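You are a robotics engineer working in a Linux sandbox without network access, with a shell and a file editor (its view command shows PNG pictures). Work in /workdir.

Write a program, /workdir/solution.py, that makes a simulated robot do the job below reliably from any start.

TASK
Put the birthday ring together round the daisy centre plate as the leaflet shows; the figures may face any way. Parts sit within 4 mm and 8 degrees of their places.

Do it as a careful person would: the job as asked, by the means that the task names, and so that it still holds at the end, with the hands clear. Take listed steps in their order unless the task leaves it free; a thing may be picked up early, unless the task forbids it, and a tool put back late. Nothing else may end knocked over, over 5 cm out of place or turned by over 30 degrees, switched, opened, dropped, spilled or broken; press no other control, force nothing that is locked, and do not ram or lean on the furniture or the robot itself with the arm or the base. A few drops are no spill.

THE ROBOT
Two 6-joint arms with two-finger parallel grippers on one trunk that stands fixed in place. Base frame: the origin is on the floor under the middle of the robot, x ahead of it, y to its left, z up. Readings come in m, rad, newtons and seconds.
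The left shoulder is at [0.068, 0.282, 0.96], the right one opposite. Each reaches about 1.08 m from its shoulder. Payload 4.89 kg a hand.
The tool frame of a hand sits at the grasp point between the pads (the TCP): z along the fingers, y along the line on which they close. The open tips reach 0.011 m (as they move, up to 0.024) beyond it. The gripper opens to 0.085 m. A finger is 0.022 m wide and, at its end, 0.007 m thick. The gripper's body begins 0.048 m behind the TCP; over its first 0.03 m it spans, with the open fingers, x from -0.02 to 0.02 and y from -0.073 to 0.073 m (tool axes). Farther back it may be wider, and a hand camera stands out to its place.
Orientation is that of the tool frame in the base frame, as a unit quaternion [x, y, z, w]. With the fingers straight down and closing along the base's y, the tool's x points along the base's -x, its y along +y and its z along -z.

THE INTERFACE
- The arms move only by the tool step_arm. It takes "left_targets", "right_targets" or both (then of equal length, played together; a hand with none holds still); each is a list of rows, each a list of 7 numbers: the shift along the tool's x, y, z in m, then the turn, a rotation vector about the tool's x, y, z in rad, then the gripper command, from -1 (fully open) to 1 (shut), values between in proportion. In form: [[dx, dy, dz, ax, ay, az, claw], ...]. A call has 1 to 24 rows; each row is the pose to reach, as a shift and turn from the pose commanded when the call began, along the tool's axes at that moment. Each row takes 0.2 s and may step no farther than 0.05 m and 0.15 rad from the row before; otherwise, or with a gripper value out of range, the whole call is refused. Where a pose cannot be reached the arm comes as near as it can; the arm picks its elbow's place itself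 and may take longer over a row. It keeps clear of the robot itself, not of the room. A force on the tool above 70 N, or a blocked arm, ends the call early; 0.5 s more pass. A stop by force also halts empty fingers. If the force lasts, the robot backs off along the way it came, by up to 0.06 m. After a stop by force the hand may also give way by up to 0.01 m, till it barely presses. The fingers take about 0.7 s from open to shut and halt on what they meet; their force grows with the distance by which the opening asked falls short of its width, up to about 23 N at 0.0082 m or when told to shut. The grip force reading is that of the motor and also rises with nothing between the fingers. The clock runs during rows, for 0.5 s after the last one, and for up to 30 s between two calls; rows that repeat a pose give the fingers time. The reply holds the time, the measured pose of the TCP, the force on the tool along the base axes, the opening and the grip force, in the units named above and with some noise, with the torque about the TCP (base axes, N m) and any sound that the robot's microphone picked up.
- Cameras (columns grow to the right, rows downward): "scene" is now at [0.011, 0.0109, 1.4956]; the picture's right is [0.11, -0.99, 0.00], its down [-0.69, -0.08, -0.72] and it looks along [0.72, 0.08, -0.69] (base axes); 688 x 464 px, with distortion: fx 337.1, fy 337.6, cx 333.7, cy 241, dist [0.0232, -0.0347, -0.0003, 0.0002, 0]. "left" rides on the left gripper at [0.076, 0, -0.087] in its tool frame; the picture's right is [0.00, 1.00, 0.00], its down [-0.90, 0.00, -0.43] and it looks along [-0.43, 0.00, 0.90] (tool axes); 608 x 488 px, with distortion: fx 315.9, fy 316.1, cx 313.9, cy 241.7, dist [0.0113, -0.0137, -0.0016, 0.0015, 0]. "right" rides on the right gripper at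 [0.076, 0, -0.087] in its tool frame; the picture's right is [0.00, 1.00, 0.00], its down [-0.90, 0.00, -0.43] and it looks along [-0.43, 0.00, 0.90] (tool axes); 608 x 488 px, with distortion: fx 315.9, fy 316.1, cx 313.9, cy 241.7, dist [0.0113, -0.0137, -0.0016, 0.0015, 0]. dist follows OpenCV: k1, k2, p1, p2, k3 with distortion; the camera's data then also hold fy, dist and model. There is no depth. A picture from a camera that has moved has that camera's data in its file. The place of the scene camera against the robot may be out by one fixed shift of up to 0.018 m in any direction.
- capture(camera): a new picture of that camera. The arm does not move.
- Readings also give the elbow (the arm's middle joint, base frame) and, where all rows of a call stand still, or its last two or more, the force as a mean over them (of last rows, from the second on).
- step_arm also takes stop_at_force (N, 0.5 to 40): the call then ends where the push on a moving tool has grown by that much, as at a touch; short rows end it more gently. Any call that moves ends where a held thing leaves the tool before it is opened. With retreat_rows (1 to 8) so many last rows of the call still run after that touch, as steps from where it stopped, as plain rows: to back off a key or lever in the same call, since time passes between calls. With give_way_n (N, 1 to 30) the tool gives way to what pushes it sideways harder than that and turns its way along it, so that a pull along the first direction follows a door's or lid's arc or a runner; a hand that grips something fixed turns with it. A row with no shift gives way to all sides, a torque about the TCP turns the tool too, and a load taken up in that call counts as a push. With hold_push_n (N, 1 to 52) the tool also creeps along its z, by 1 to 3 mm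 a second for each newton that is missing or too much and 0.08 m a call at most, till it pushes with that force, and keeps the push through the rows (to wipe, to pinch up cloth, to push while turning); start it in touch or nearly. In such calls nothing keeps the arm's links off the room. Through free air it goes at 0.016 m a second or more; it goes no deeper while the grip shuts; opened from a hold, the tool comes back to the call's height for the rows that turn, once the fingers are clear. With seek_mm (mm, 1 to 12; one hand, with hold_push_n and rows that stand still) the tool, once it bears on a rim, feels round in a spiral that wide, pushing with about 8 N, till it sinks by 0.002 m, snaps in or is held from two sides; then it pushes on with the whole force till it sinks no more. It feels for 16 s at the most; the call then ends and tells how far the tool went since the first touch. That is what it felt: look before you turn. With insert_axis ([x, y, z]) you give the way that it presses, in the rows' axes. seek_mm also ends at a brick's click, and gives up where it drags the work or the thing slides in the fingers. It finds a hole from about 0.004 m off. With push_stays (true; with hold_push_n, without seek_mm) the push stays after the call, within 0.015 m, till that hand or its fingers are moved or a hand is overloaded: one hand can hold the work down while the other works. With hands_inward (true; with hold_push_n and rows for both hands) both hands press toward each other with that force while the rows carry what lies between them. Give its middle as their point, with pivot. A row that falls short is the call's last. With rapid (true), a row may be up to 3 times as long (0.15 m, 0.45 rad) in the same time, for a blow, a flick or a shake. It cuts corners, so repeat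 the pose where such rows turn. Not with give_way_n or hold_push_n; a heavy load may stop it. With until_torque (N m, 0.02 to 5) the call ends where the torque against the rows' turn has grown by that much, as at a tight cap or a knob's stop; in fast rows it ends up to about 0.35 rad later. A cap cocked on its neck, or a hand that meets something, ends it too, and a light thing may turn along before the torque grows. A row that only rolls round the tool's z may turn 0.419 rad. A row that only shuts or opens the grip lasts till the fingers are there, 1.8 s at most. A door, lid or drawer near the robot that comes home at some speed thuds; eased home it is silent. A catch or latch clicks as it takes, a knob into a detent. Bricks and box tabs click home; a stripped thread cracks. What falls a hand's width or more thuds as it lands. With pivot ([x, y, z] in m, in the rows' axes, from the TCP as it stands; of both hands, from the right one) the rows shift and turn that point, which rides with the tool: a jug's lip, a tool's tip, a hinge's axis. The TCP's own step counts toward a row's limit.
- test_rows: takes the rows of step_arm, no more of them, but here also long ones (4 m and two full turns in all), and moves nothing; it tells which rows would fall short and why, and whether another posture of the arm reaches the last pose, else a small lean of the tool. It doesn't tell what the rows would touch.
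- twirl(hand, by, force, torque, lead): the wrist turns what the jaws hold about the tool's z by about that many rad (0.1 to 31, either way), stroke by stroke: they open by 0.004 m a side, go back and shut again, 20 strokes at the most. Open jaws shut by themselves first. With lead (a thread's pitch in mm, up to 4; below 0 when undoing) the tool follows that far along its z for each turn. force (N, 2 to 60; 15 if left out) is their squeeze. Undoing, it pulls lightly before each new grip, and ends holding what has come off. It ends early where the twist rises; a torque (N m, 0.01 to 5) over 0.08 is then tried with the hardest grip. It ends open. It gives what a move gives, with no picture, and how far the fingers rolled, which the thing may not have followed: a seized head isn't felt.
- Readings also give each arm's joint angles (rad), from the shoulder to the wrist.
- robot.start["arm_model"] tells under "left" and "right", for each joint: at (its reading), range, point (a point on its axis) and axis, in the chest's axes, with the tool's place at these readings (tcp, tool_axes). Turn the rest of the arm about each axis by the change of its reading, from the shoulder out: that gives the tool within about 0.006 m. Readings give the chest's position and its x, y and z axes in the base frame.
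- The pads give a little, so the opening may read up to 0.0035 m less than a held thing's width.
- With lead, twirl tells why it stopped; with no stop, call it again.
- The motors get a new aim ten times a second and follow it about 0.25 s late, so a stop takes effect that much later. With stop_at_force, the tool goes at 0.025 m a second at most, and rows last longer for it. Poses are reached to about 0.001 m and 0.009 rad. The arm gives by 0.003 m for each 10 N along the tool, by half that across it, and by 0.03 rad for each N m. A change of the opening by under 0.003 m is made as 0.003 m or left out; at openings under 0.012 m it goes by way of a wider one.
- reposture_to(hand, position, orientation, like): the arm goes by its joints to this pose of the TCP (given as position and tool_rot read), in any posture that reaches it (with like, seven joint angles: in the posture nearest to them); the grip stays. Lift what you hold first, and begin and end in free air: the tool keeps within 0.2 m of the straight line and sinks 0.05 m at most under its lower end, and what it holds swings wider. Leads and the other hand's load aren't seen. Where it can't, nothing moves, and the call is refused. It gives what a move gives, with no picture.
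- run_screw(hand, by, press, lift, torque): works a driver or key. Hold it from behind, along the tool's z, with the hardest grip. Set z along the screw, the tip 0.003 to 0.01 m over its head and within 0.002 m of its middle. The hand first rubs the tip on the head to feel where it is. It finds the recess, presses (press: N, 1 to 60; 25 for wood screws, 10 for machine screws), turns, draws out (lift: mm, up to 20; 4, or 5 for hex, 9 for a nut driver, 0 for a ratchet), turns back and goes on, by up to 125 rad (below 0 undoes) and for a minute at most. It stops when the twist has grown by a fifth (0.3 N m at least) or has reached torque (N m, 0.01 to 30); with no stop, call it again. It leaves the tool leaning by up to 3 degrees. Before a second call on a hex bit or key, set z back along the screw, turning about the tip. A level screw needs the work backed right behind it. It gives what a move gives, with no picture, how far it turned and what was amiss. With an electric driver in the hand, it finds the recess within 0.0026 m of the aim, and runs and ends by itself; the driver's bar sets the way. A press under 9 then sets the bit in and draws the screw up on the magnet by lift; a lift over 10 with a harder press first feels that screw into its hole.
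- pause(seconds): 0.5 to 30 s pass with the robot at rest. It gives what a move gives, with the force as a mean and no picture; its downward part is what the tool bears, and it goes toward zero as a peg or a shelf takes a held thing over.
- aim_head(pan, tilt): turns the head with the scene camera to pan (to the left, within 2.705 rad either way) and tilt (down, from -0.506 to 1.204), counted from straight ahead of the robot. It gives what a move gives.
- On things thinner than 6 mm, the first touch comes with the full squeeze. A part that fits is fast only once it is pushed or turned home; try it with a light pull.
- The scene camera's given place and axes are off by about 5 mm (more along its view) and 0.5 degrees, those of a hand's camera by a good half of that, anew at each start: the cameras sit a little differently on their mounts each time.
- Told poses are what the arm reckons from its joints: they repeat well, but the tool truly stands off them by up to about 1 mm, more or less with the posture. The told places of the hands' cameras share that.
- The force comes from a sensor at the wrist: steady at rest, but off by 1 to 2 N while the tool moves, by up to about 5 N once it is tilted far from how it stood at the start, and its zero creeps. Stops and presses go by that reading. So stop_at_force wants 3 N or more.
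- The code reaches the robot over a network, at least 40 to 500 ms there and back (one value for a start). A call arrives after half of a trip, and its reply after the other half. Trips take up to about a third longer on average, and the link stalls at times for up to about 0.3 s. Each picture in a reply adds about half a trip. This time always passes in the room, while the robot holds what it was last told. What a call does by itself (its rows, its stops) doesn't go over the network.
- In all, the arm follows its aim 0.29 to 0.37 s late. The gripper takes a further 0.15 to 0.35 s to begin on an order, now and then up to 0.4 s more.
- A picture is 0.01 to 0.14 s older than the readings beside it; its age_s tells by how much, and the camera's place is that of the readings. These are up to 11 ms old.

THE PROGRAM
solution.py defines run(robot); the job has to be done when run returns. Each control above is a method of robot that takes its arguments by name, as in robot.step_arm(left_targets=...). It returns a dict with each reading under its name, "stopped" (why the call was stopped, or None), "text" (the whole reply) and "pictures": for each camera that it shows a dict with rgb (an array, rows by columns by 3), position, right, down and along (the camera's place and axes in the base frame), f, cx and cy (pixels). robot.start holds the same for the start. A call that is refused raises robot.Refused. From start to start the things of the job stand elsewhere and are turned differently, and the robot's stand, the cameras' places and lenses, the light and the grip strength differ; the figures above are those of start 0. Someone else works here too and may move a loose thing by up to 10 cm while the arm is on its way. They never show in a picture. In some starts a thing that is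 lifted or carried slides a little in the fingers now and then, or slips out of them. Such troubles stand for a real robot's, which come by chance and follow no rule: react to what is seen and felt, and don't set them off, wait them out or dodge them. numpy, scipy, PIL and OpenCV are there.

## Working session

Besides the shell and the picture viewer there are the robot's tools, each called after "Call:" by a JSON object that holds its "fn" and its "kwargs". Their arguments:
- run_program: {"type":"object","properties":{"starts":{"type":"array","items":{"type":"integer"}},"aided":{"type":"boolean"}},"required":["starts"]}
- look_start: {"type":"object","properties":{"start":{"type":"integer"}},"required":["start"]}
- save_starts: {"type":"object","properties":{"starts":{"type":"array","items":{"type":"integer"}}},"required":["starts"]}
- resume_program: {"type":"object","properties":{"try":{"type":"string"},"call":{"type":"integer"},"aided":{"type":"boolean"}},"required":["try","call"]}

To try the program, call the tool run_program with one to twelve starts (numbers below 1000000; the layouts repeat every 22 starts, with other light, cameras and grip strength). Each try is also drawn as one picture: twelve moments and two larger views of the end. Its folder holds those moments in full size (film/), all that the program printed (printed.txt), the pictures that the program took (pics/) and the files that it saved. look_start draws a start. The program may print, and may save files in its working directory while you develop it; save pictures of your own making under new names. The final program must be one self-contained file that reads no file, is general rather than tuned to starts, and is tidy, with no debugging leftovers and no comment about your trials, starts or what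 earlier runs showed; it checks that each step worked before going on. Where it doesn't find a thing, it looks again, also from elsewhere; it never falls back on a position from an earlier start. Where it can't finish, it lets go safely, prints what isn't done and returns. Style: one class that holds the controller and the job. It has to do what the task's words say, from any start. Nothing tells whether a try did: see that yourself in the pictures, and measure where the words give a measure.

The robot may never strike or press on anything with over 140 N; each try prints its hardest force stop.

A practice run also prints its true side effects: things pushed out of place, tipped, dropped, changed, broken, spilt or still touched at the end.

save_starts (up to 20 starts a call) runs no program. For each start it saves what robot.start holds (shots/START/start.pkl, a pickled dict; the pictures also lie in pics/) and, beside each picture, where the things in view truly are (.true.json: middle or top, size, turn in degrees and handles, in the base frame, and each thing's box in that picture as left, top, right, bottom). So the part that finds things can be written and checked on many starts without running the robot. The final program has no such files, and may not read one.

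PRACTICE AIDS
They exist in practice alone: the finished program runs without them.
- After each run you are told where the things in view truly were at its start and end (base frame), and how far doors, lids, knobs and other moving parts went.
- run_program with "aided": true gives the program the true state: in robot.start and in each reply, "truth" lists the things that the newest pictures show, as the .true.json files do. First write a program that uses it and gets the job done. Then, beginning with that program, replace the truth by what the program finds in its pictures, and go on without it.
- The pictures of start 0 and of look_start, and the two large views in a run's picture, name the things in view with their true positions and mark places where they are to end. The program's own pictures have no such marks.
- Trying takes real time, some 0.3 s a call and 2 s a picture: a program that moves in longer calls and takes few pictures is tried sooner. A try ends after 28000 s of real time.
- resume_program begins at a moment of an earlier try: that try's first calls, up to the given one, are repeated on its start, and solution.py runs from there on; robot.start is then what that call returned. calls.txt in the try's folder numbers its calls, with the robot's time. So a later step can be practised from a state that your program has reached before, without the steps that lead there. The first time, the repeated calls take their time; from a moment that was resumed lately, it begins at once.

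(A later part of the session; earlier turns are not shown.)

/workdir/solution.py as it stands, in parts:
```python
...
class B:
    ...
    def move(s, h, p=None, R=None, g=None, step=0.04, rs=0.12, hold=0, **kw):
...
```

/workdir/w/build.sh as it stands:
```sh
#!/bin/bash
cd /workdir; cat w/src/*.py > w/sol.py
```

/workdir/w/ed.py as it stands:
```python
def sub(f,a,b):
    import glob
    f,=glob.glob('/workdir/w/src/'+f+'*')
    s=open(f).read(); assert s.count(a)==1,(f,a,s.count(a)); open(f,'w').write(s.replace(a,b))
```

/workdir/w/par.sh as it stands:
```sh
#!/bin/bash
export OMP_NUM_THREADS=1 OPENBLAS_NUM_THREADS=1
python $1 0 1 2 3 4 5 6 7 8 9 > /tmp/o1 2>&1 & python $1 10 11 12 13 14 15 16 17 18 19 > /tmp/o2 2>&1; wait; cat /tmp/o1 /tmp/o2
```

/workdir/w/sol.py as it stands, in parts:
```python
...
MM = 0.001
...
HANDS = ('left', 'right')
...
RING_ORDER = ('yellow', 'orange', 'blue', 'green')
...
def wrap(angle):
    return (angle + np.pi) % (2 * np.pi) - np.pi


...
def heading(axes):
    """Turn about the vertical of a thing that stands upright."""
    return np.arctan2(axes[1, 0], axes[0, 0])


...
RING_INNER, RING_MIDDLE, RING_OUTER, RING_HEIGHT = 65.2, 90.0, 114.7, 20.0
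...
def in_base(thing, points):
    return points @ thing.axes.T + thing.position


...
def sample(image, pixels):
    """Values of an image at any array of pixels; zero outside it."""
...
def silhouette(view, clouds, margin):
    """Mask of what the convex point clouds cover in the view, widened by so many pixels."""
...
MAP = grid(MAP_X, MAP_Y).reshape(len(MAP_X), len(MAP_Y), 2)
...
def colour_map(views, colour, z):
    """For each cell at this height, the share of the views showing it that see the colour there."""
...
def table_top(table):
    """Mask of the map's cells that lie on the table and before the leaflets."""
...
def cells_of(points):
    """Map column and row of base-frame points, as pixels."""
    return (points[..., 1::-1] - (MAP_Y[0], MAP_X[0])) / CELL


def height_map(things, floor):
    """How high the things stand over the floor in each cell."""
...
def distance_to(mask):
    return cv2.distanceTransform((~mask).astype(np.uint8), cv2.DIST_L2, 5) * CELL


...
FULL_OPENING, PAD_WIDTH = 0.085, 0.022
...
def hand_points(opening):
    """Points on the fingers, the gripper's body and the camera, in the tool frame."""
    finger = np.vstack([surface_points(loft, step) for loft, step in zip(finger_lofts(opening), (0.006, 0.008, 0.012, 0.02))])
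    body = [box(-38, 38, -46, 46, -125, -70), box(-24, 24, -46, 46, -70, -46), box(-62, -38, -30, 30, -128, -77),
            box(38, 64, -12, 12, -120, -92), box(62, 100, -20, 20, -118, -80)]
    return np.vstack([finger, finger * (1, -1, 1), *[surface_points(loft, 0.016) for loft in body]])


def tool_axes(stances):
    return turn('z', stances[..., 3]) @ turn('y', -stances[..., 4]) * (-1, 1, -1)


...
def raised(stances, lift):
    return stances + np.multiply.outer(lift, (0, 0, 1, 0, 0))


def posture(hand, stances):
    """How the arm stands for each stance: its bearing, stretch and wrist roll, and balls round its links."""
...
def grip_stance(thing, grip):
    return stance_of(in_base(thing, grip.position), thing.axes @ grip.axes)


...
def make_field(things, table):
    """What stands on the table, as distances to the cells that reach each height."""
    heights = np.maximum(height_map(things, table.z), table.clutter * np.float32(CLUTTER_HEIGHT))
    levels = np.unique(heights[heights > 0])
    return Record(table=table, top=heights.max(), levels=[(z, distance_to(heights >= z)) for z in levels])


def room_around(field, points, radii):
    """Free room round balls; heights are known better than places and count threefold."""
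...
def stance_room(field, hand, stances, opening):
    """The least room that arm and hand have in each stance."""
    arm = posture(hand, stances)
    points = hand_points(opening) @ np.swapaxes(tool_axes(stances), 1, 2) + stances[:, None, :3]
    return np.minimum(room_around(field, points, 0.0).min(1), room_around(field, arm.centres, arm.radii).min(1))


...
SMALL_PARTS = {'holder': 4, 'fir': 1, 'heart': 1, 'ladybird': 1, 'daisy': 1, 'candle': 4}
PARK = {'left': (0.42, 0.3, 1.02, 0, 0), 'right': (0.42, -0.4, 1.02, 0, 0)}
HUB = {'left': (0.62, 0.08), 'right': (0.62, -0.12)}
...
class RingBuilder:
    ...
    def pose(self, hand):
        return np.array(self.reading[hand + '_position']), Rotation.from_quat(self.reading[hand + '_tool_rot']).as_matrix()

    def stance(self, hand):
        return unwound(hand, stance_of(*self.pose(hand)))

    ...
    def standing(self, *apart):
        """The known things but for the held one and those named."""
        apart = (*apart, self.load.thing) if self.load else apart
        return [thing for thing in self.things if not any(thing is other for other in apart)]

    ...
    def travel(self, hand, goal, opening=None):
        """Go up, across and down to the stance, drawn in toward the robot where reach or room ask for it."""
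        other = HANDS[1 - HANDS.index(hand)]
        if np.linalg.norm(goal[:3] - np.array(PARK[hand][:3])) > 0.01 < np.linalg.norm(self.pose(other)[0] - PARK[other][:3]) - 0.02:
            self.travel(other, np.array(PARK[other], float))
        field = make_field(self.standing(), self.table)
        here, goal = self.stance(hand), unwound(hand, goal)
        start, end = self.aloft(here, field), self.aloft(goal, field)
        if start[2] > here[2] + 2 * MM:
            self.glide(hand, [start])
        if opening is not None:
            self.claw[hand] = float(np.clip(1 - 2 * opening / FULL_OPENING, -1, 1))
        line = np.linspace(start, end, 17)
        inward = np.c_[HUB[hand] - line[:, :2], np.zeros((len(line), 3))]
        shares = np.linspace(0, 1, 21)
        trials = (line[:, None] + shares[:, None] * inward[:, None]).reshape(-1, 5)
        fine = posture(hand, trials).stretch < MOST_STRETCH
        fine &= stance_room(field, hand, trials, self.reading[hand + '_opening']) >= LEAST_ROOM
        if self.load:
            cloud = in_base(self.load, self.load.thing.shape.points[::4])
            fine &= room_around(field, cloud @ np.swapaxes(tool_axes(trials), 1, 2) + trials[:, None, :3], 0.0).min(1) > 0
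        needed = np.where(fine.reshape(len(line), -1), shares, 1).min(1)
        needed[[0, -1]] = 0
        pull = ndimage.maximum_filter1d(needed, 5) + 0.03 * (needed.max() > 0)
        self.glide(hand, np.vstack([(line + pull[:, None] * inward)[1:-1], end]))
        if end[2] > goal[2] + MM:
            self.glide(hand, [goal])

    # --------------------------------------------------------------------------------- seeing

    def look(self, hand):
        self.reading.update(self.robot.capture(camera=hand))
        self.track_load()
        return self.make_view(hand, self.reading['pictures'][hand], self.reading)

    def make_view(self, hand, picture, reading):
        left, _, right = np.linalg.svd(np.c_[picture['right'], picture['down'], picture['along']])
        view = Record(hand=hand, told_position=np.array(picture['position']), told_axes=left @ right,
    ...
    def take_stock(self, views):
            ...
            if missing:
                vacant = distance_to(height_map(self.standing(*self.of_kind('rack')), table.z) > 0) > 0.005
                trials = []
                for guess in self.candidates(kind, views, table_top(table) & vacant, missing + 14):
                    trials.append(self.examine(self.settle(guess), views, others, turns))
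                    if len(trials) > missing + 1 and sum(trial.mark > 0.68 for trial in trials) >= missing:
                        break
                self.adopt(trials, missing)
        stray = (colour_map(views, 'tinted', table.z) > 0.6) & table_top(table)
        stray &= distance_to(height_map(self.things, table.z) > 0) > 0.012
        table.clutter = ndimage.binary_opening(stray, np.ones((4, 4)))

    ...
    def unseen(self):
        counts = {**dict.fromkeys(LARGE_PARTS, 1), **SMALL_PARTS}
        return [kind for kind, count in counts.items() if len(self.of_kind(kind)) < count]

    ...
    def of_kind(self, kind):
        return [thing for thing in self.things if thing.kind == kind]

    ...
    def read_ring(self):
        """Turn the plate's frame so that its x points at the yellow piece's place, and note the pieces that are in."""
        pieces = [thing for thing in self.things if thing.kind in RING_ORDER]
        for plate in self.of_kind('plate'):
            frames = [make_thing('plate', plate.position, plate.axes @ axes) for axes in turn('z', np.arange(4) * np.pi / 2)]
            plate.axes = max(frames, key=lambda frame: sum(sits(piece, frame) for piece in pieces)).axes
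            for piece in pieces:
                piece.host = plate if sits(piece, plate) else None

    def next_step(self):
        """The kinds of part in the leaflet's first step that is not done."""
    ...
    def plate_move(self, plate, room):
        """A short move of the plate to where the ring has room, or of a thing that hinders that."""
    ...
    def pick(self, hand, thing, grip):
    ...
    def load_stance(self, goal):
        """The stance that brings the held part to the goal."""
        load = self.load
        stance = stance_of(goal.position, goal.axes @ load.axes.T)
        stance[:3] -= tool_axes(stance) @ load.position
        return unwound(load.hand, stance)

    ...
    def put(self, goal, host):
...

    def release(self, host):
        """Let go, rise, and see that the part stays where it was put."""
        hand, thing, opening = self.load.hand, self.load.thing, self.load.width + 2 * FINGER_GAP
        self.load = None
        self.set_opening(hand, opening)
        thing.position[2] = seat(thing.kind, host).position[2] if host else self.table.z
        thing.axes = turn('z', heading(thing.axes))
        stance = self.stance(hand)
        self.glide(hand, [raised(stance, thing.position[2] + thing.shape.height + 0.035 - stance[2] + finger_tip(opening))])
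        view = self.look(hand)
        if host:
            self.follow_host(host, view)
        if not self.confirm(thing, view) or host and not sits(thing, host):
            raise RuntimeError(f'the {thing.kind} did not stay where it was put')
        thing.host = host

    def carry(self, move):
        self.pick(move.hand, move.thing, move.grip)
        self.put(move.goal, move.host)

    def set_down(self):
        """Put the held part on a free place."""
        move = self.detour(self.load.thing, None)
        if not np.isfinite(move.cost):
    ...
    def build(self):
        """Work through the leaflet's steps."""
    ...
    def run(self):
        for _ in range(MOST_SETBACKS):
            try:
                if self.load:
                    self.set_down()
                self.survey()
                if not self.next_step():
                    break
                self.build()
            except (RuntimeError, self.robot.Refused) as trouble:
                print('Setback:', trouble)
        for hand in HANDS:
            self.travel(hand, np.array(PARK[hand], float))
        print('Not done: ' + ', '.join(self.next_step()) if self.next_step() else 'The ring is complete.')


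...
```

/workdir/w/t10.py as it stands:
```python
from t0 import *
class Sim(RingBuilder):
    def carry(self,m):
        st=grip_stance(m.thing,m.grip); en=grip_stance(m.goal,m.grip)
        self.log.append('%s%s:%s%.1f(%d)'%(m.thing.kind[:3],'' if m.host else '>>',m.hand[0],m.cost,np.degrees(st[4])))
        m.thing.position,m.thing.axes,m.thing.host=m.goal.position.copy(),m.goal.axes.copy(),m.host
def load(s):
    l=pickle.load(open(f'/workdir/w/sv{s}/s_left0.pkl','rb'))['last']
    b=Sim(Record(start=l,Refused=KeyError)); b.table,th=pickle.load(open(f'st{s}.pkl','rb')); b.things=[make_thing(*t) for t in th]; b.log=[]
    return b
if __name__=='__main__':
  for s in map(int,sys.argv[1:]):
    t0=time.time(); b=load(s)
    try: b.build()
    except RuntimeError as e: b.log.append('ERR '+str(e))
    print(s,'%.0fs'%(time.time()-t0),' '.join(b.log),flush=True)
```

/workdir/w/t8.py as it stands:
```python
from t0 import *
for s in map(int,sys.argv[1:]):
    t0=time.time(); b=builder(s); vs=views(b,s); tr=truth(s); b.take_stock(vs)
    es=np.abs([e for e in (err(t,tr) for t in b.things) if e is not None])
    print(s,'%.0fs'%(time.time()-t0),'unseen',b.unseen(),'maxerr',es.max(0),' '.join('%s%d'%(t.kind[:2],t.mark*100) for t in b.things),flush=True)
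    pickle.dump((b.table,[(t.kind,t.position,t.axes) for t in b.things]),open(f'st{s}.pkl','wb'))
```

View /tmp/t.png

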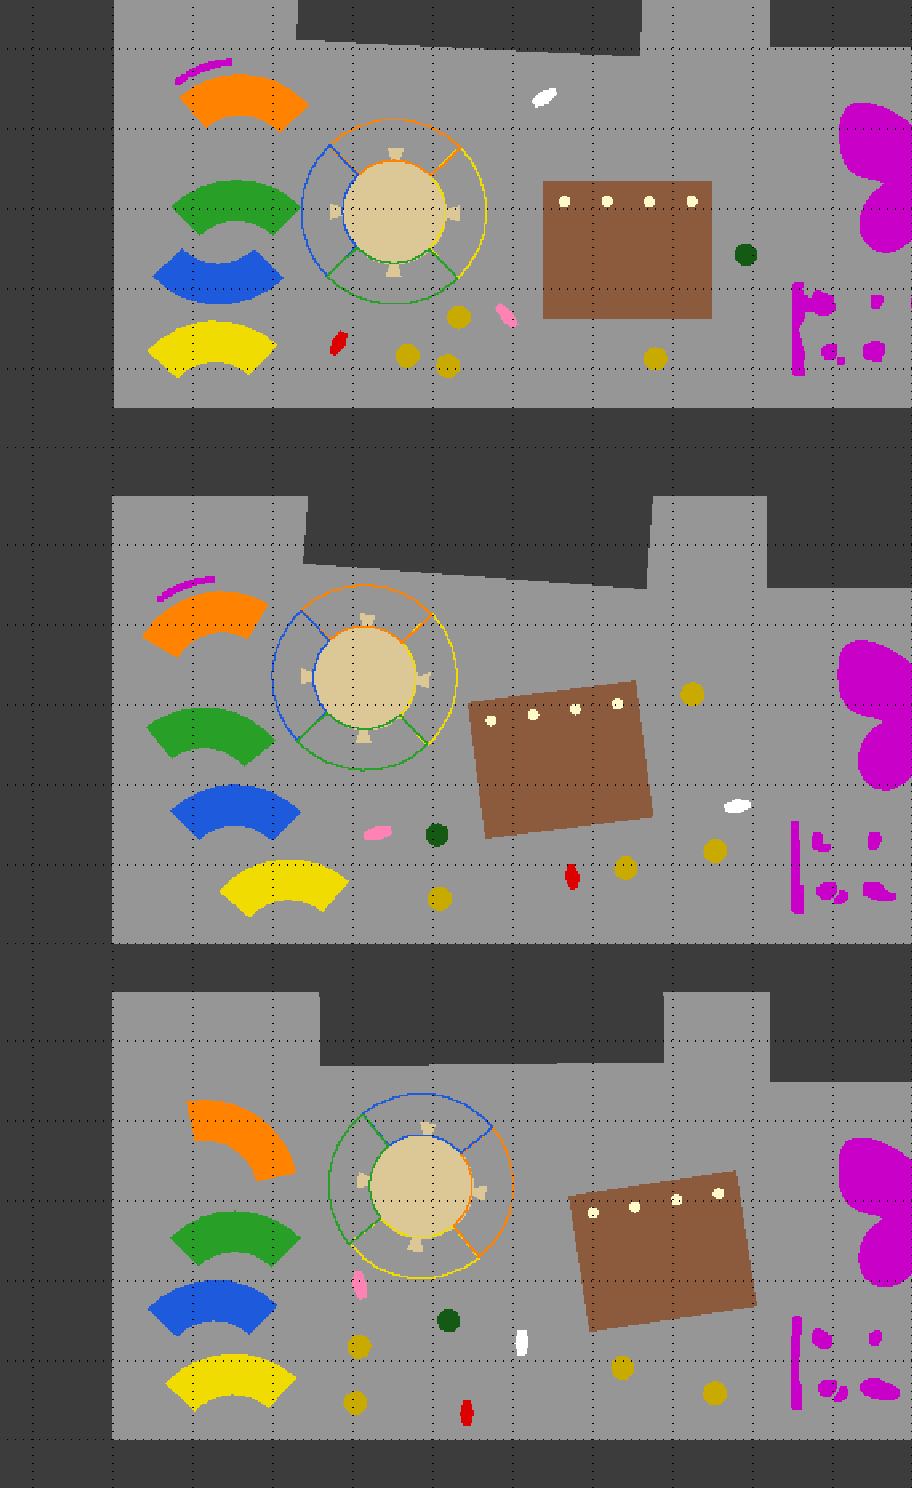

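```bash
cd /workdir/w; python - <<'E'
from ed import sub
sub('60',"""        stray = (colour_map(views, 'tinted', table.z) > 0.6) & table_top(table)
        stray &= distance_to(height_map(self.things, table.z) > 0) > 0.012
""","""        clouds = [in_base(thing, cloud) for thing in self.things for cloud in thing.shape.corners]
        for view in views:
            view.free = view.free * ~silhouette(view, clouds, 3)
        stray = (colour_map(views, 'tinted', table.z) > 0.6) & table_top(table)
        stray &= distance_to(height_map(self.things, table.z) > 0) > 0.008
""")
sub('60',"""        other = HANDS[1 - HANDS.index(hand)]
        if np.linalg.norm(goal[:3] - np.array(PARK[hand][:3])) > 0.01 < np.linalg.norm(self.pose(other)[0] - PARK[other][:3]) - 0.02:
            self.travel(other, np.array(PARK[other], float))
""","""        if goal is not PARK[hand]:
            self.park(HANDS[1 - HANDS.index(hand)])
""")
sub('60',"""    # --------------------------------------------------------------------------------- seeing
""","""    def park(self, hand):
        if np.linalg.norm(self.pose(hand)[0] - PARK[hand][:3]) > 0.03:
            self.travel(hand, PARK[hand], FULL_OPENING)

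    # --------------------------------------------------------------------------------- seeing
""")
sub('60',"PARK = {'left': (0.42, 0.3, 1.02, 0, 0), 'right': (0.42, -0.4, 1.02, 0, 0)}","PARK = {'left': np.array([0.42, 0.3, 1.02, 0, 0]), 'right': np.array([0.42, -0.4, 1.02, 0, 0])}")
sub('70',"""            self.travel(hand, np.array(PARK[hand], float))
""","""            self.park(hand)
""")
sub('70',"""        for plate in self.of_kind('plate'):
            fixed = (height_map(self.of_kind('rack'), self.table.z) > 0) | self.table.clutter
            fixed |= ~table_top(self.table) & (MAP[..., 0] > self.table.front + 0.01)
            room = distance_to(fixed) - RING_OUTER * MM
            if sample(room, cells_of(plate.position[None]))[0] < 0.007:
                self.carry(self.plate_move(plate, room))
""","""        flat = (height_map(self.of_kind('rack'), self.table.z) > 0) | self.table.clutter
        room = np.minimum(distance_to(flat), distance_to(~table_top(self.table)) - 0.012) - RING_OUTER * MM
        for plate in self.of_kind('plate'):
            for _ in range(5):
                if sample(room, cells_of(plate.position[None]))[0] < 0.005:
                    self.carry(self.plate_move(plate, room))
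""")
sub('70',"""        self.pick(move.hand, move.thing, move.grip)
        self.put(move.goal, move.host)
""","""        self.pick(move.hand, move.thing, move.grip)
        if move.thing.kind == 'plate':
            self.slide(move.goal)
        else:
            self.put(move.goal, move.host)
""")
sub('70',"""    def release(self, host):""","""    def slide(self, goal):
        \"\"\"Draw the held part along the table to the goal.\"\"\"
        self.feel_down(self.load.hand, raised(self.load_stance(goal), 0.5 * MM), 0.004)
        self.release(None)

    def release(self, host):""")
E
cat > dbg.py <<'E'


# ======================================================================= debugging wrapper
import pickle, time, traceback
np.set_printoptions(precision=1, suppress=True, linewidth=200)
NAMES = {'daisy centre plate': 'plate', 'brass candle holder': 'holder', 'cream candle': 'candle'}


class Debug(RingBuilder):
    looks = 0
    truth = []
    depth = 0

    def say(self, *a):
        print('%6.1f' % self.reading['clock'], *a)

    def look(self, hand):
        view = super().look(hand)
        self.looks += 1
        self.truth = self.reading.get('truth') or []
        self.truth = self.truth.get('things', []) if isinstance(self.truth, dict) else self.truth
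        pic = {k: v for k, v in self.reading['pictures'][hand].items() if k != 'rgb'}
        reading = {k: v for k, v in self.reading.items() if k != 'pictures'}
        ix = lambda t: next((i for i, o in enumerate(self.things) if o is t), None)
        things = [(t.kind, t.position.copy(), t.axes.copy(), ix(t.host)) for t in self.things]
        load = self.load and {**vars(self.load), 'thing': ix(self.load.thing)}
        table = {**vars(self.table), 'clutter': np.packbits(self.table.clutter)}
        import sys
        with open('look%03d.pkl' % self.looks, 'wb') as f:
            pickle.dump(dict(hand=hand, pic=pic, reading=reading, things=things, load=load, mount=self.mount, table=table,
                             calibrated=self.calibrated, why=sys._getframe(1).f_code.co_name), f)
        return view

    def off(self, thing):
        best = None
        for t in self.truth:
            kind = NAMES.get(t['name'], t['name'].split()[0])
            if kind == thing.kind:
                mid = {'holder': 12, 'candle': 34.5, 'fir': 31, 'heart': 24, 'daisy': 26, 'ladybird': 29, 'plate': 10}.get(kind, 10)
                c = in_base(thing, np.array([-9.5 * (kind in RING_ORDER), 0, mid]) * MM)
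                f = max(thing.shape.folds, 1)
                e = np.r_[(c - t['centre']) * 1000, np.degrees(wrap(f * (heading(thing.axes) - np.radians(t.get('yaw', 0)))) / f) * (thing.shape.folds > 0)]
                if best is None or np.linalg.norm(e[:3]) < np.linalg.norm(best[:3]):
                    best = e
        return '' if best is None else 'err %s' % best

    def take_stock(self, views):
        super().take_stock(views)
        self.say('stock z %.4f' % self.table.z, 'unseen', self.unseen(), ' '.join('%s%s%d' % (t.kind[:2], '*' * bool(t.host), t.mark * 100) for t in self.things))

    def carry(self, move):
        self.say('MOVE', move.thing.kind, move.hand, 'to', move.host.kind if move.host else 'table', 'cost %.1f' % move.cost,
                 move.thing.position[:2] * 1000, move.goal.position[:2] * 1000, np.degrees(grip_stance(move.thing, move.grip)[3:]), np.degrees(grip_stance(move.goal, move.grip)[3:]))
        super().carry(move)

    def confirm(self, thing, view, *a, **k):
        before = thing.position.copy()
        ok = super().confirm(thing, view, *a, **k)
        self.say('  #%d confirm' % self.looks, thing.kind, ok, getattr(self, 'last_fit', ''), 'moved', (thing.position - before) * 1000, self.off(thing))
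        return ok

    def check_load(self, view):
        p, a = self.load.position.copy(), self.load.axes.copy()
        r = super().check_load(view)
        if self.load:
            self.say('  #%d load' % self.looks, r, 'moved', (self.load.position - p) * 1000, np.degrees(Rotation.from_matrix(self.load.axes @ a.T).as_rotvec()), self.off(self.load.thing), 'open %.1f' % (self.reading[self.load.hand + '_opening'] * 1000))
        return r

    def feel_down(self, hand, stance, step):
        r = super().feel_down(hand, stance, step)
        self.say('  feel %.1f' % (r * 1000), (self.pose(hand)[0] - stance[:3])[:2] * 1000, 'stop' if self.reading['stopped'] else '', np.array(self.reading[hand + '_wrist_force']))
        return r


_fit = fit_edges
def fit_edges(*a, **k):
    r = _fit(*a, **k)
    Debug.last_fit = '%.2f/%d' % r[:2]
    return r


def run(robot):
    Debug(robot).run()
E
cat > dep.sh <<'E'
#!/bin/bash
cd /workdir; w/build.sh; cat w/sol.py w/dbg.py > solution.py; python -c "import solution"
E
chmod +x dep.sh; ./dep.sh; df -h /workdir | tail -1; du -sh /workdir; ./par.sh t8.py | cut -c1-60; timeout 400 python t10.py 5 8 18 11 19
```

```text
/dev/vda        252G  2.1G   80G   3% /
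745M	/workdir
0 12s unseen [] maxerr [1.06 0.65 1.44 1.15] ra92 ye93 or95 
1 12s unseen [] maxerr [1.23 1.08 1.29 0.89] ra90 ye89 or94 
2 12s unseen [] maxerr [0.82 0.69 1.03 1.75] ra90 ye95 or95 
3 12s unseen [] maxerr [0.97 1.12 0.82 0.45] ra94 ye89 or96 
4 12s unseen [] maxerr [1.7  0.75 0.43 0.52] ra89 ye95 or96 
5 12s unseen [] maxerr [1.08 1.36 1.17 0.52] ra93 ye92 or95 
6 12s unseen [] maxerr [0.96 0.79 1.13 0.49] ra92 ye95 or96 
7 12s unseen [] maxerr [1.26 1.28 1.78 0.77] ra88 ye90 or94 
8 11s unseen [] maxerr [0.66 0.88 0.53 0.54] ra86 ye95 or97 
9 12s unseen [] maxerr [0.58 0.67 1.07 0.64] ra90 ye95 or96 
10 12s unseen [] maxerr [0.93 0.66 1.33 1.06] ra84 ye95 or97
11 12s unseen [] maxerr [0.62 0.97 1.53 0.86] ra90 ye91 or94
12 12s unseen [] maxerr [1.06 1.04 1.19 1.23] ra91 ye93 or95
13 12s unseen [] maxerr [0.79 0.96 1.14 1.34] ra90 ye90 or95
14 12s unseen [] maxerr [0.86 1.14 1.06 1.11] ra92 ye95 or95
15 12s unseen [] maxerr [1.01 0.98 1.67 1.05] ra84 ye93 or95
16 12s unseen [] maxerr [0.98 1.36 2.5  0.66] ra90 ye94 or95
17 12s unseen [] maxerr [1.41 1.16 1.47 0.74] ra94 ye91 or95
18 11s unseen [] maxerr [1.35 2.04 1.15 0.65] ra91 ye93 or93
19 13s unseen [] maxerr [0.75 1.25 1.67 0.58] ra88 ye92 or95
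5 37s yel:l1.9(8) gre:l0.5(8) blu:l0.9(15) ERR there is no way to reach the orange
8 50s yel:l1.7(8) gre:l0.7(8) blu>>:l2.8(-8) blu:l0.2(8) ERR there is no way to reach the orange
18 37s gre:l2.4(0) yel:l0.6(8) ora:l1.6(8) blu>>:l9.2(-15) blu:l6.4(35) hol:l2.9(29) hol:l0.8(14) hol:l0.2(8) hol:l0.1(0) hea:l0.0(0) dai:l0.0(0) fir:l2.1(22) lad:l1.7(22) can:l3.0(29) can:l3.6(29) can:r1.7(21) can:r0.8(14)
11 9s pla>>:l0.1(0) yel:l1.9(0) hea>>:l0.0(0) gre:l0.3(0) ora:l3.2(8) blu:l0.4(-8) hol:l0.7(8) hol:l0.1(0) hol:r0.2(8) hol>>:r2.6(8) hol:l0.0(0) dai:l0.3(8) hea:l0.0(0) lad:l3.5(29) fir:r2.7(22) can:l0.8(15) can:l0.8(15) can:r0.8(15) can:r0.2(7)
19 11s gre:l1.4(8) yel:l0.6(-8) ora:l1.3(8) hol>>:r0.1(0) blu:l1.1(0) hol:r0.1(0) hol:l0.1(0) hol:l0.2(0) hol:l1.7(22) dai:l0.8(14) hea:r0.4(8) fir:r0.0(0) lad>>:r4.1(-8) lad:l0.2(7) can:l0.0(0) can:l0.0(0) can:l0.0(0) can:r0.0(0)
```

```bash
cd /workdir/w; cat > t12.py <<'E'
from t11 import *
ims=[]
for s in (5,8):
    b=load(s); o=b.of_kind('orange')[0]
    b.things=[t for t in b.things if t.kind not in('green','blue','yellow')]
    f=make_field(b.standing(o),b.table)
    st=np.array([grip_stance(o,g) for g in GRIPS['orange']])
    arm=posture('left',st); lifted=posture('left',raised(st,f.top+.03))
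    room=stance_room(f,'left',st,.0625)
    hr=room_around(f,hand_points(.0625)@np.swapaxes(tool_axes(st),1,2)+st[:,None,:3],0.).min(1)
    ar=room_around(f,arm.centres,arm.radii)
    print(s,o.position,b.table.clutter[:, MAP_Y>0].sum())
    for i in np.argsort(-room):
        if max(arm.stretch[i],lifted.stretch[i])<.83: print(np.degrees(st[i,3:]),'str %.3f %.3f roll %.2f hand %.0f'%(arm.stretch[i],lifted.stretch[i],arm.roll[i],hr[i]*1000),ar[i]*1000)
E
python t12.py
```

```text
5 [1.04 0.33 0.74] 0
[56.11 29.  ] str 0.820 0.826 roll 1.03 hand 36 [140.86 173.29 252.63 204.59 141.23 126.32 117.65 108.98]
[-123.89  -29.  ] str 0.820 0.826 roll 2.11 hand 36 [140.86 173.29 252.63 204.59 141.23 126.32 117.65 108.98]
[-123.89  -35.  ] str 0.815 0.819 roll 2.12 hand 36 [144.07 178.15 254.23 220.65 141.17 141.05 130.88 120.71]
[56.11 35.  ] str 0.815 0.819 roll 1.03 hand 36 [144.07 178.15 254.23 220.65 141.17 141.05 130.88 120.71]
[-123.89  -41.  ] str 0.811 0.812 roll 2.13 hand 35 [146.3  181.52 253.91 235.95 156.63 155.11 143.51 131.91]
[56.11 41.  ] str 0.811 0.812 roll 1.01 hand 26 [146.3  181.52 253.91 235.95 156.63 155.11 143.51 131.91]
[116.11 -29.  ] str 0.811 0.819 roll 1.84 hand 36 [ 65.34  17.51  39.43 -15.91 -94.42 -67.03 -49.8  -82.58]
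[-63.89  29.  ] str 0.811 0.819 roll 1.31 hand 36 [ 65.34  17.51  39.43 -15.91 -94.42 -67.03 -49.8  -82.58]
[-63.89  35.  ] str 0.803 0.810 roll 1.32 hand 35 [  52.54   -1.66   22.43  -32.56 -110.76  -81.82  -63.1   -94.37]
[116.11 -35.  ] str 0.803 0.810 roll 1.83 hand 36 [  52.54   -1.66   22.43  -32.56 -110.76  -81.82  -63.1   -94.37]
[-63.89  41.  ] str 0.797 0.801 roll 1.32 hand 32 [  40.36  -19.77    6.36  -48.26 -126.12  -95.8   -75.73  -98.73]
[116.11 -41.  ] str 0.797 0.801 roll 1.82 hand 35 [  40.36  -19.77    6.36  -48.26 -126.12  -95.8   -75.73  -98.73]
8 [1.01 0.38 0.74] 0
[120.93  -8.  ] str 0.816 0.828 roll 1.95 hand 37 [ 94.1   71.55  88.01  31.92 -47.26 -24.25 -11.33 -34.73]
[-59.07   8.  ] str 0.816 0.828 roll 1.19 hand 37 [ 94.1   71.55  88.01  31.92 -47.26 -24.25 -11.33 -34.73]
[134.93  -8.  ] str 0.796 0.808 roll 2.18 hand 37 [ 80.44  59.56  77.64  21.76 -57.25 -33.15 -19.16 -51.1 ]
[-45.07   8.  ] str 0.796 0.808 roll 0.96 hand 37 [ 80.44  59.56  77.64  21.76 -57.25 -33.15 -19.16 -51.1 ]
[-59.07  15.  ] str 0.801 0.812 roll 1.22 hand 35 [ 75.95  45.18  64.7    9.   -69.83 -44.54 -29.38 -49.49]
[120.93 -15.  ] str 0.801 0.812 roll 1.92 hand 37 [ 75.95  45.18  64.7    9.   -69.83 -44.54 -29.38 -49.49]
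[-45.07  15.  ] str 0.775 0.786 roll 0.98 hand 33 [ 65.45  37.79  58.56   3.05 -75.61 -49.71 -33.97 -37.34]
[134.93 -15.  ] str 0.775 0.786 roll 2.16 hand 37 [ 65.45  37.79  58.56   3.05 -75.61 -49.71 -33.97 -37.34]
[120.93 -22.  ] str 0.786 0.796 roll 1.90 hand 37 [ 58.16  19.46  41.99 -13.26 -91.69 -64.27 -47.03 -53.5 ]
[-59.07  22.  ] str 0.786 0.796 roll 1.24 hand 24 [ 58.16  19.46  41.99 -13.26 -91.69 -64.27 -47.03 -53.5 ]
[-45.07  22.  ] str 0.756 0.765 roll 0.99 hand 25 [ 50.78  16.56  39.91 -15.15 -93.42 -65.88 -48.54 -32.49]
[134.93 -22.  ] str 0.756 0.765 roll 2.15 hand 37 [ 50.78  16.56  39.91 -15.15 -93.42 -65.88 -48.54 -32.49]
[104.93 -29.  ] str 0.814 0.824 roll 1.60 hand 36 [  55.53    5.06   28.6   -26.52 -104.83  -76.2   -57.77  -43.16]
[-75.07  29.  ] str 0.814 0.824 roll 1.54 hand 28 [  55.53    5.06   28.6   -26.52 -104.83  -76.2   -57.77  -43.16]
[-45.07  29.  ] str 0.739 0.746 roll 1.00 hand 18 [  37.2    -3.25   22.43  -32.15 -109.98  -81.04  -62.35  -43.67]
[134.93 -29.  ] str 0.739 0.746 roll 2.14 hand 31 [  37.2    -3.25   22.43  -32.15 -109.98  -81.04  -62.35  -43.67]
[120.93 -29.  ] str 0.774 0.782 roll 1.89 hand 36 [  41.72   -4.55   20.82  -33.94 -111.93  -82.63  -63.57  -52.7 ]
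[-59.07  29.  ] str 0.774 0.782 roll 1.25 hand 17 [  41.72   -4.55   20.82  -33.94 -111.93  -82.63  -63.57  -52.7 ]
[-75.07  35.  ] str 0.811 0.819 roll 1.57 hand 24 [  41.77  -15.57   10.24  -44.49 -122.45  -92.12  -72.01  -51.91]
[104.93 -35.  ] str 0.811 0.819 roll 1.57 hand 36 [  41.77  -15.57   10.24  -44.49 -122.45  -92.12  -72.01  -51.91]
[-45.07  35.  ] str 0.727 0.732 roll 0.99 hand 15 [  27.12  -18.37    8.97  -45.19 -122.65  -92.78  -73.2   -53.62]
[134.93 -35.  ] str 0.727 0.732 roll 2.15 hand 26 [  27.12  -18.37    8.97  -45.19 -122.65  -92.78  -73.2   -53.62]
[-59.07  35.  ] str 0.766 0.772 roll 1.26 hand 13 [  29.5   -22.86    4.65  -49.68 -127.29  -96.65  -76.3   -56.89]
[120.93 -35.  ] str 0.766 0.772 roll 1.88 hand 29 [  29.5   -22.86    4.65  -49.68 -127.29  -96.65  -76.3   -56.89]
[134.93 -41.  ] str 0.718 0.719 roll 2.16 hand 21 [  17.51  -32.64   -3.91  -57.63 -134.7  -104.07  -83.78  -63.49]
[-45.07  41.  ] str 0.718 0.719 roll 0.98 hand 12 [  17.51  -32.64   -3.91  -57.63 -134.7  -104.07  -83.78  -63.49]
[104.93 -41.  ] str 0.808 0.814 roll 1.54 hand 35 [  28.66  -35.05   -7.11  -61.44 -139.05 -107.14  -85.5   -63.87]
[-75.07  41.  ] str 0.808 0.814 roll 1.60 hand 20 [  28.66  -35.05   -7.11  -61.44 -139.05 -107.14  -85.5   -63.87]
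[120.93 -41.  ] str 0.759 0.762 roll 1.88 hand 23 [  17.86  -40.16  -10.63  -64.52 -141.73 -109.93  -88.45  -66.97]
[-59.07  41.  ] str 0.759 0.762 roll 1.27 hand 10 [  17.86  -40.16  -10.63  -64.52 -141.73 -109.93  -88.45  -66.97]
```

Call:
{"fn": "run_program", "kwargs": {"starts": [10], "aided": true}}

```text
start 10: the program ran to its end; ended at 2703 s after 1234 calls; force stops 0; side effects: none; picture: runs/013_start10/film.png
truly, at the start (base frame, m): daisy centre plate middle [0.729, 0.217, 0.75], turned -72.0 degrees; green ring piece middle [0.883, 0.486, 0.75], turned 15.0 degrees; brass candle holder middle [0.918, -0.169, 0.752], turned 121.0 degrees; cream candle middle [0.857, 0.034, 0.779], turned -90.0 degrees; heart figure middle [0.942, -0.114, 0.764], turned -71.0 degrees; yellow ring piece middle [0.639, 0.466, 0.75], turned 156.0 degrees; brass candle holder middle [0.924, -0.005, 0.752], turned 161.0 degrees; cream candle middle [0.857, -0.019, 0.779], turned -90.0 degrees; daisy figure middle [0.857, -0.187, 0.767], turned -70.0 degrees; orange ring piece middle [0.912, 0.201, 0.75], turned 9.0 degrees; brass candle holder middle [0.646, -0.058, 0.752], turned -55.0 degrees; cream candle middle [0.857, -0.072, 0.779], turned -90.0 degrees; ladybird figure middle [0.668, 0.076, 0.77], turned -90.0 degrees; blue ring piece middle [0.768, 0.459, 0.75], turned -8.0 degrees; brass candle holder middle [0.646, -0.161, 0.752], turned -65.0 degrees; cream candle middle [0.857, -0.125, 0.779], turned -90.0 degrees
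truly, at the end (base frame, m): daisy centre plate middle [0.74, 0.219, 0.75], turned -73.0 degrees; green ring piece middle [0.716, 0.295, 0.75], turned 107.0 degrees; brass candle holder middle [0.732, 0.128, 0.759], turned 141.0 degrees; cream candle middle [0.857, 0.034, 0.779], turned -90.0 degrees; heart figure middle [0.682, 0.287, 0.771], turned 0.0 degrees; yellow ring piece middle [0.663, 0.195, 0.75], turned -163.0 degrees; brass candle holder middle [0.748, 0.308, 0.759], turned 178.0 degrees; cream candle middle [0.857, -0.019, 0.779], turned -90.0 degrees; daisy figure middle [0.67, 0.161, 0.774], turned 30.0 degrees; orange ring piece middle [0.764, 0.141, 0.75], turned -72.0 degrees; brass candle holder middle [0.829, 0.211, 0.759], turned -54.0 degrees; cream candle middle [0.857, -0.072, 0.779], turned -90.0 degrees; ladybird figure middle [0.664, 0.06, 0.77], turned -15.0 degrees; blue ring piece middle [0.817, 0.243, 0.75], turned 17.0 degrees; brass candle holder middle [0.65, 0.227, 0.759], turned -53.0 degrees; cream candle middle [0.857, -0.125, 0.779], turned -90.0 degrees
 ho*91 ho*89 fi*66 he*80 la72 ca85 ca85 ca83 ca81
1575.7 stock z 0.7404 unseen ['daisy'] ra86 ye*82 or*77 bl*77 gr*81 pl92 ho*89 ho*79 ho*86 ho*90 fi*64 he*84 la78 ca81 ca80 ca77 ca72
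1644.1 stock z 0.7404 unseen ['daisy'] ra84 ye*84 or*87 bl*78 gr*80 pl93 ho*86 ho*81 ho*89 ho*91 fi*69 he*87 la74 ca84 ca83 ca82 ca82
Setback: not found: daisy
1712.6 stock z 0.7404 unseen ['daisy'] ra94 ye*88 or*76 bl*79 gr*81 pl92 ho*87 ho*69 ho*88 ho*89 fi*67 he*86 la78 ca84 ca82 ca79 ca79
1778.5 stock z 0.7404 unseen ['daisy'] ra84 ye*84 or*86 bl*81 gr*78 pl93 ho*87 ho*78 ho*89 ho*91 fi*68 he*85 la73 ca80 ca80 ca75 ca72
1846.0 stock z 0.7404 unseen ['daisy'] ra87 ye*84 or*89 bl*79 gr*77 pl93 ho*86 ho*82 ho*88 ho*91 fi*66 he*80 la73 ca88 ca82 ca81 ca81
Setback: not found: daisy
1912.8 stock z 0.7404 unseen ['daisy'] ra83 ye*83 or*89 bl*78 gr*78 pl93 ho*86 ho*82 ho*89 ho*88 fi*68 he*81 la75 ca85 ca82 ca81 ca80
1979.0 stock z 0.7404 unseen ['daisy'] ra88 ye*85 or*77 bl*80 gr*81 pl94 ho*86 ho*67 ho*88 ho*90 fi*68 he*87 la72 ca86 ca83 ca81 ca81
2048.2 stock z 0.7404 unseen ['daisy'] ra91 ye*87 or*89 bl*79 gr*84 pl93 ho*87 ho*81 ho*88 ho*88 fi*63 he*85 la76 ca89 ca88 ca87 ca78
Setback: not found: daisy
2117.4 stock z 0.7404 unseen ['daisy'] ra94 ye*81 or*78 bl*79 gr*81 pl92 ho*88 ho*83 ho*89 ho*88 fi*66 he*86 la75 ca84 ca84 ca84 ca82
2184.9 stock z 0.7404 unseen ['daisy'] ra92 ye*87 or*88 bl*79 gr*79 pl93 ho*83 ho*68 ho*86 ho*90 fi*67 he*85 la80 ca87 ca86 ca84 ca84
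2255.3 stock z 0.7404 unseen ['daisy'] ra83 ye*83 or*89 bl*82 gr*79 pl93 ho*85 ho*85 ho*87 ho*91 fi*71 he*82 la77 ca87 ca85 ca82 ca80
Setback: not found: daisy
2328.3 stock z 0.7404 unseen ['daisy'] ra90 ye*85 or*75 bl*79 gr*80 pl94 ho*87 ho*84 ho*86 ho*91 fi*67 he*84 la76 ca84 ca81 ca81 ca79
2400.8 stock z 0.7404 unseen ['daisy'] ra83 ye*81 or*75 bl*78 gr*83 pl93 ho*88 ho*80 ho*88 ho*91 fi*68 he*88 la74 ca86 ca84 ca78 ca77
2470.6 stock z 0.7404 unseen ['daisy'] ra86 ye*85 or*88 bl*79 gr*81 pl93 ho*87 ho*85 ho*88 ho*90 fi*69 he*86 la76 ca88 ca86 ca83 ca81
Setback: not found: daisy
2541.7 stock z 0.7404 unseen ['daisy'] ra81 ye*82 or*88 bl*82 gr*77 pl92 ho*87 ho*83 ho*89 ho*89 fi*70 he*82 la73 ca83 ca82 ca78 ca78
2610.9 stock z 0.7404 unseen ['daisy'] ra82 ye*85 or*88 bl*78 gr*83 pl92 ho*85 ho*81 ho*89 ho*90 fi*70 he*86 la69 ca87 ca83 ca82 ca77
2681.0 stock z 0.7404 unseen ['daisy'] ra81 ye*85 or*79 bl*79 gr*79 pl93 ho*86 ho*81 ho*89 ho*90 fi*66 he*83 la70 ca83 ca80 ca77 ca65
Setback: not found: daisy
Not done: daisy
```

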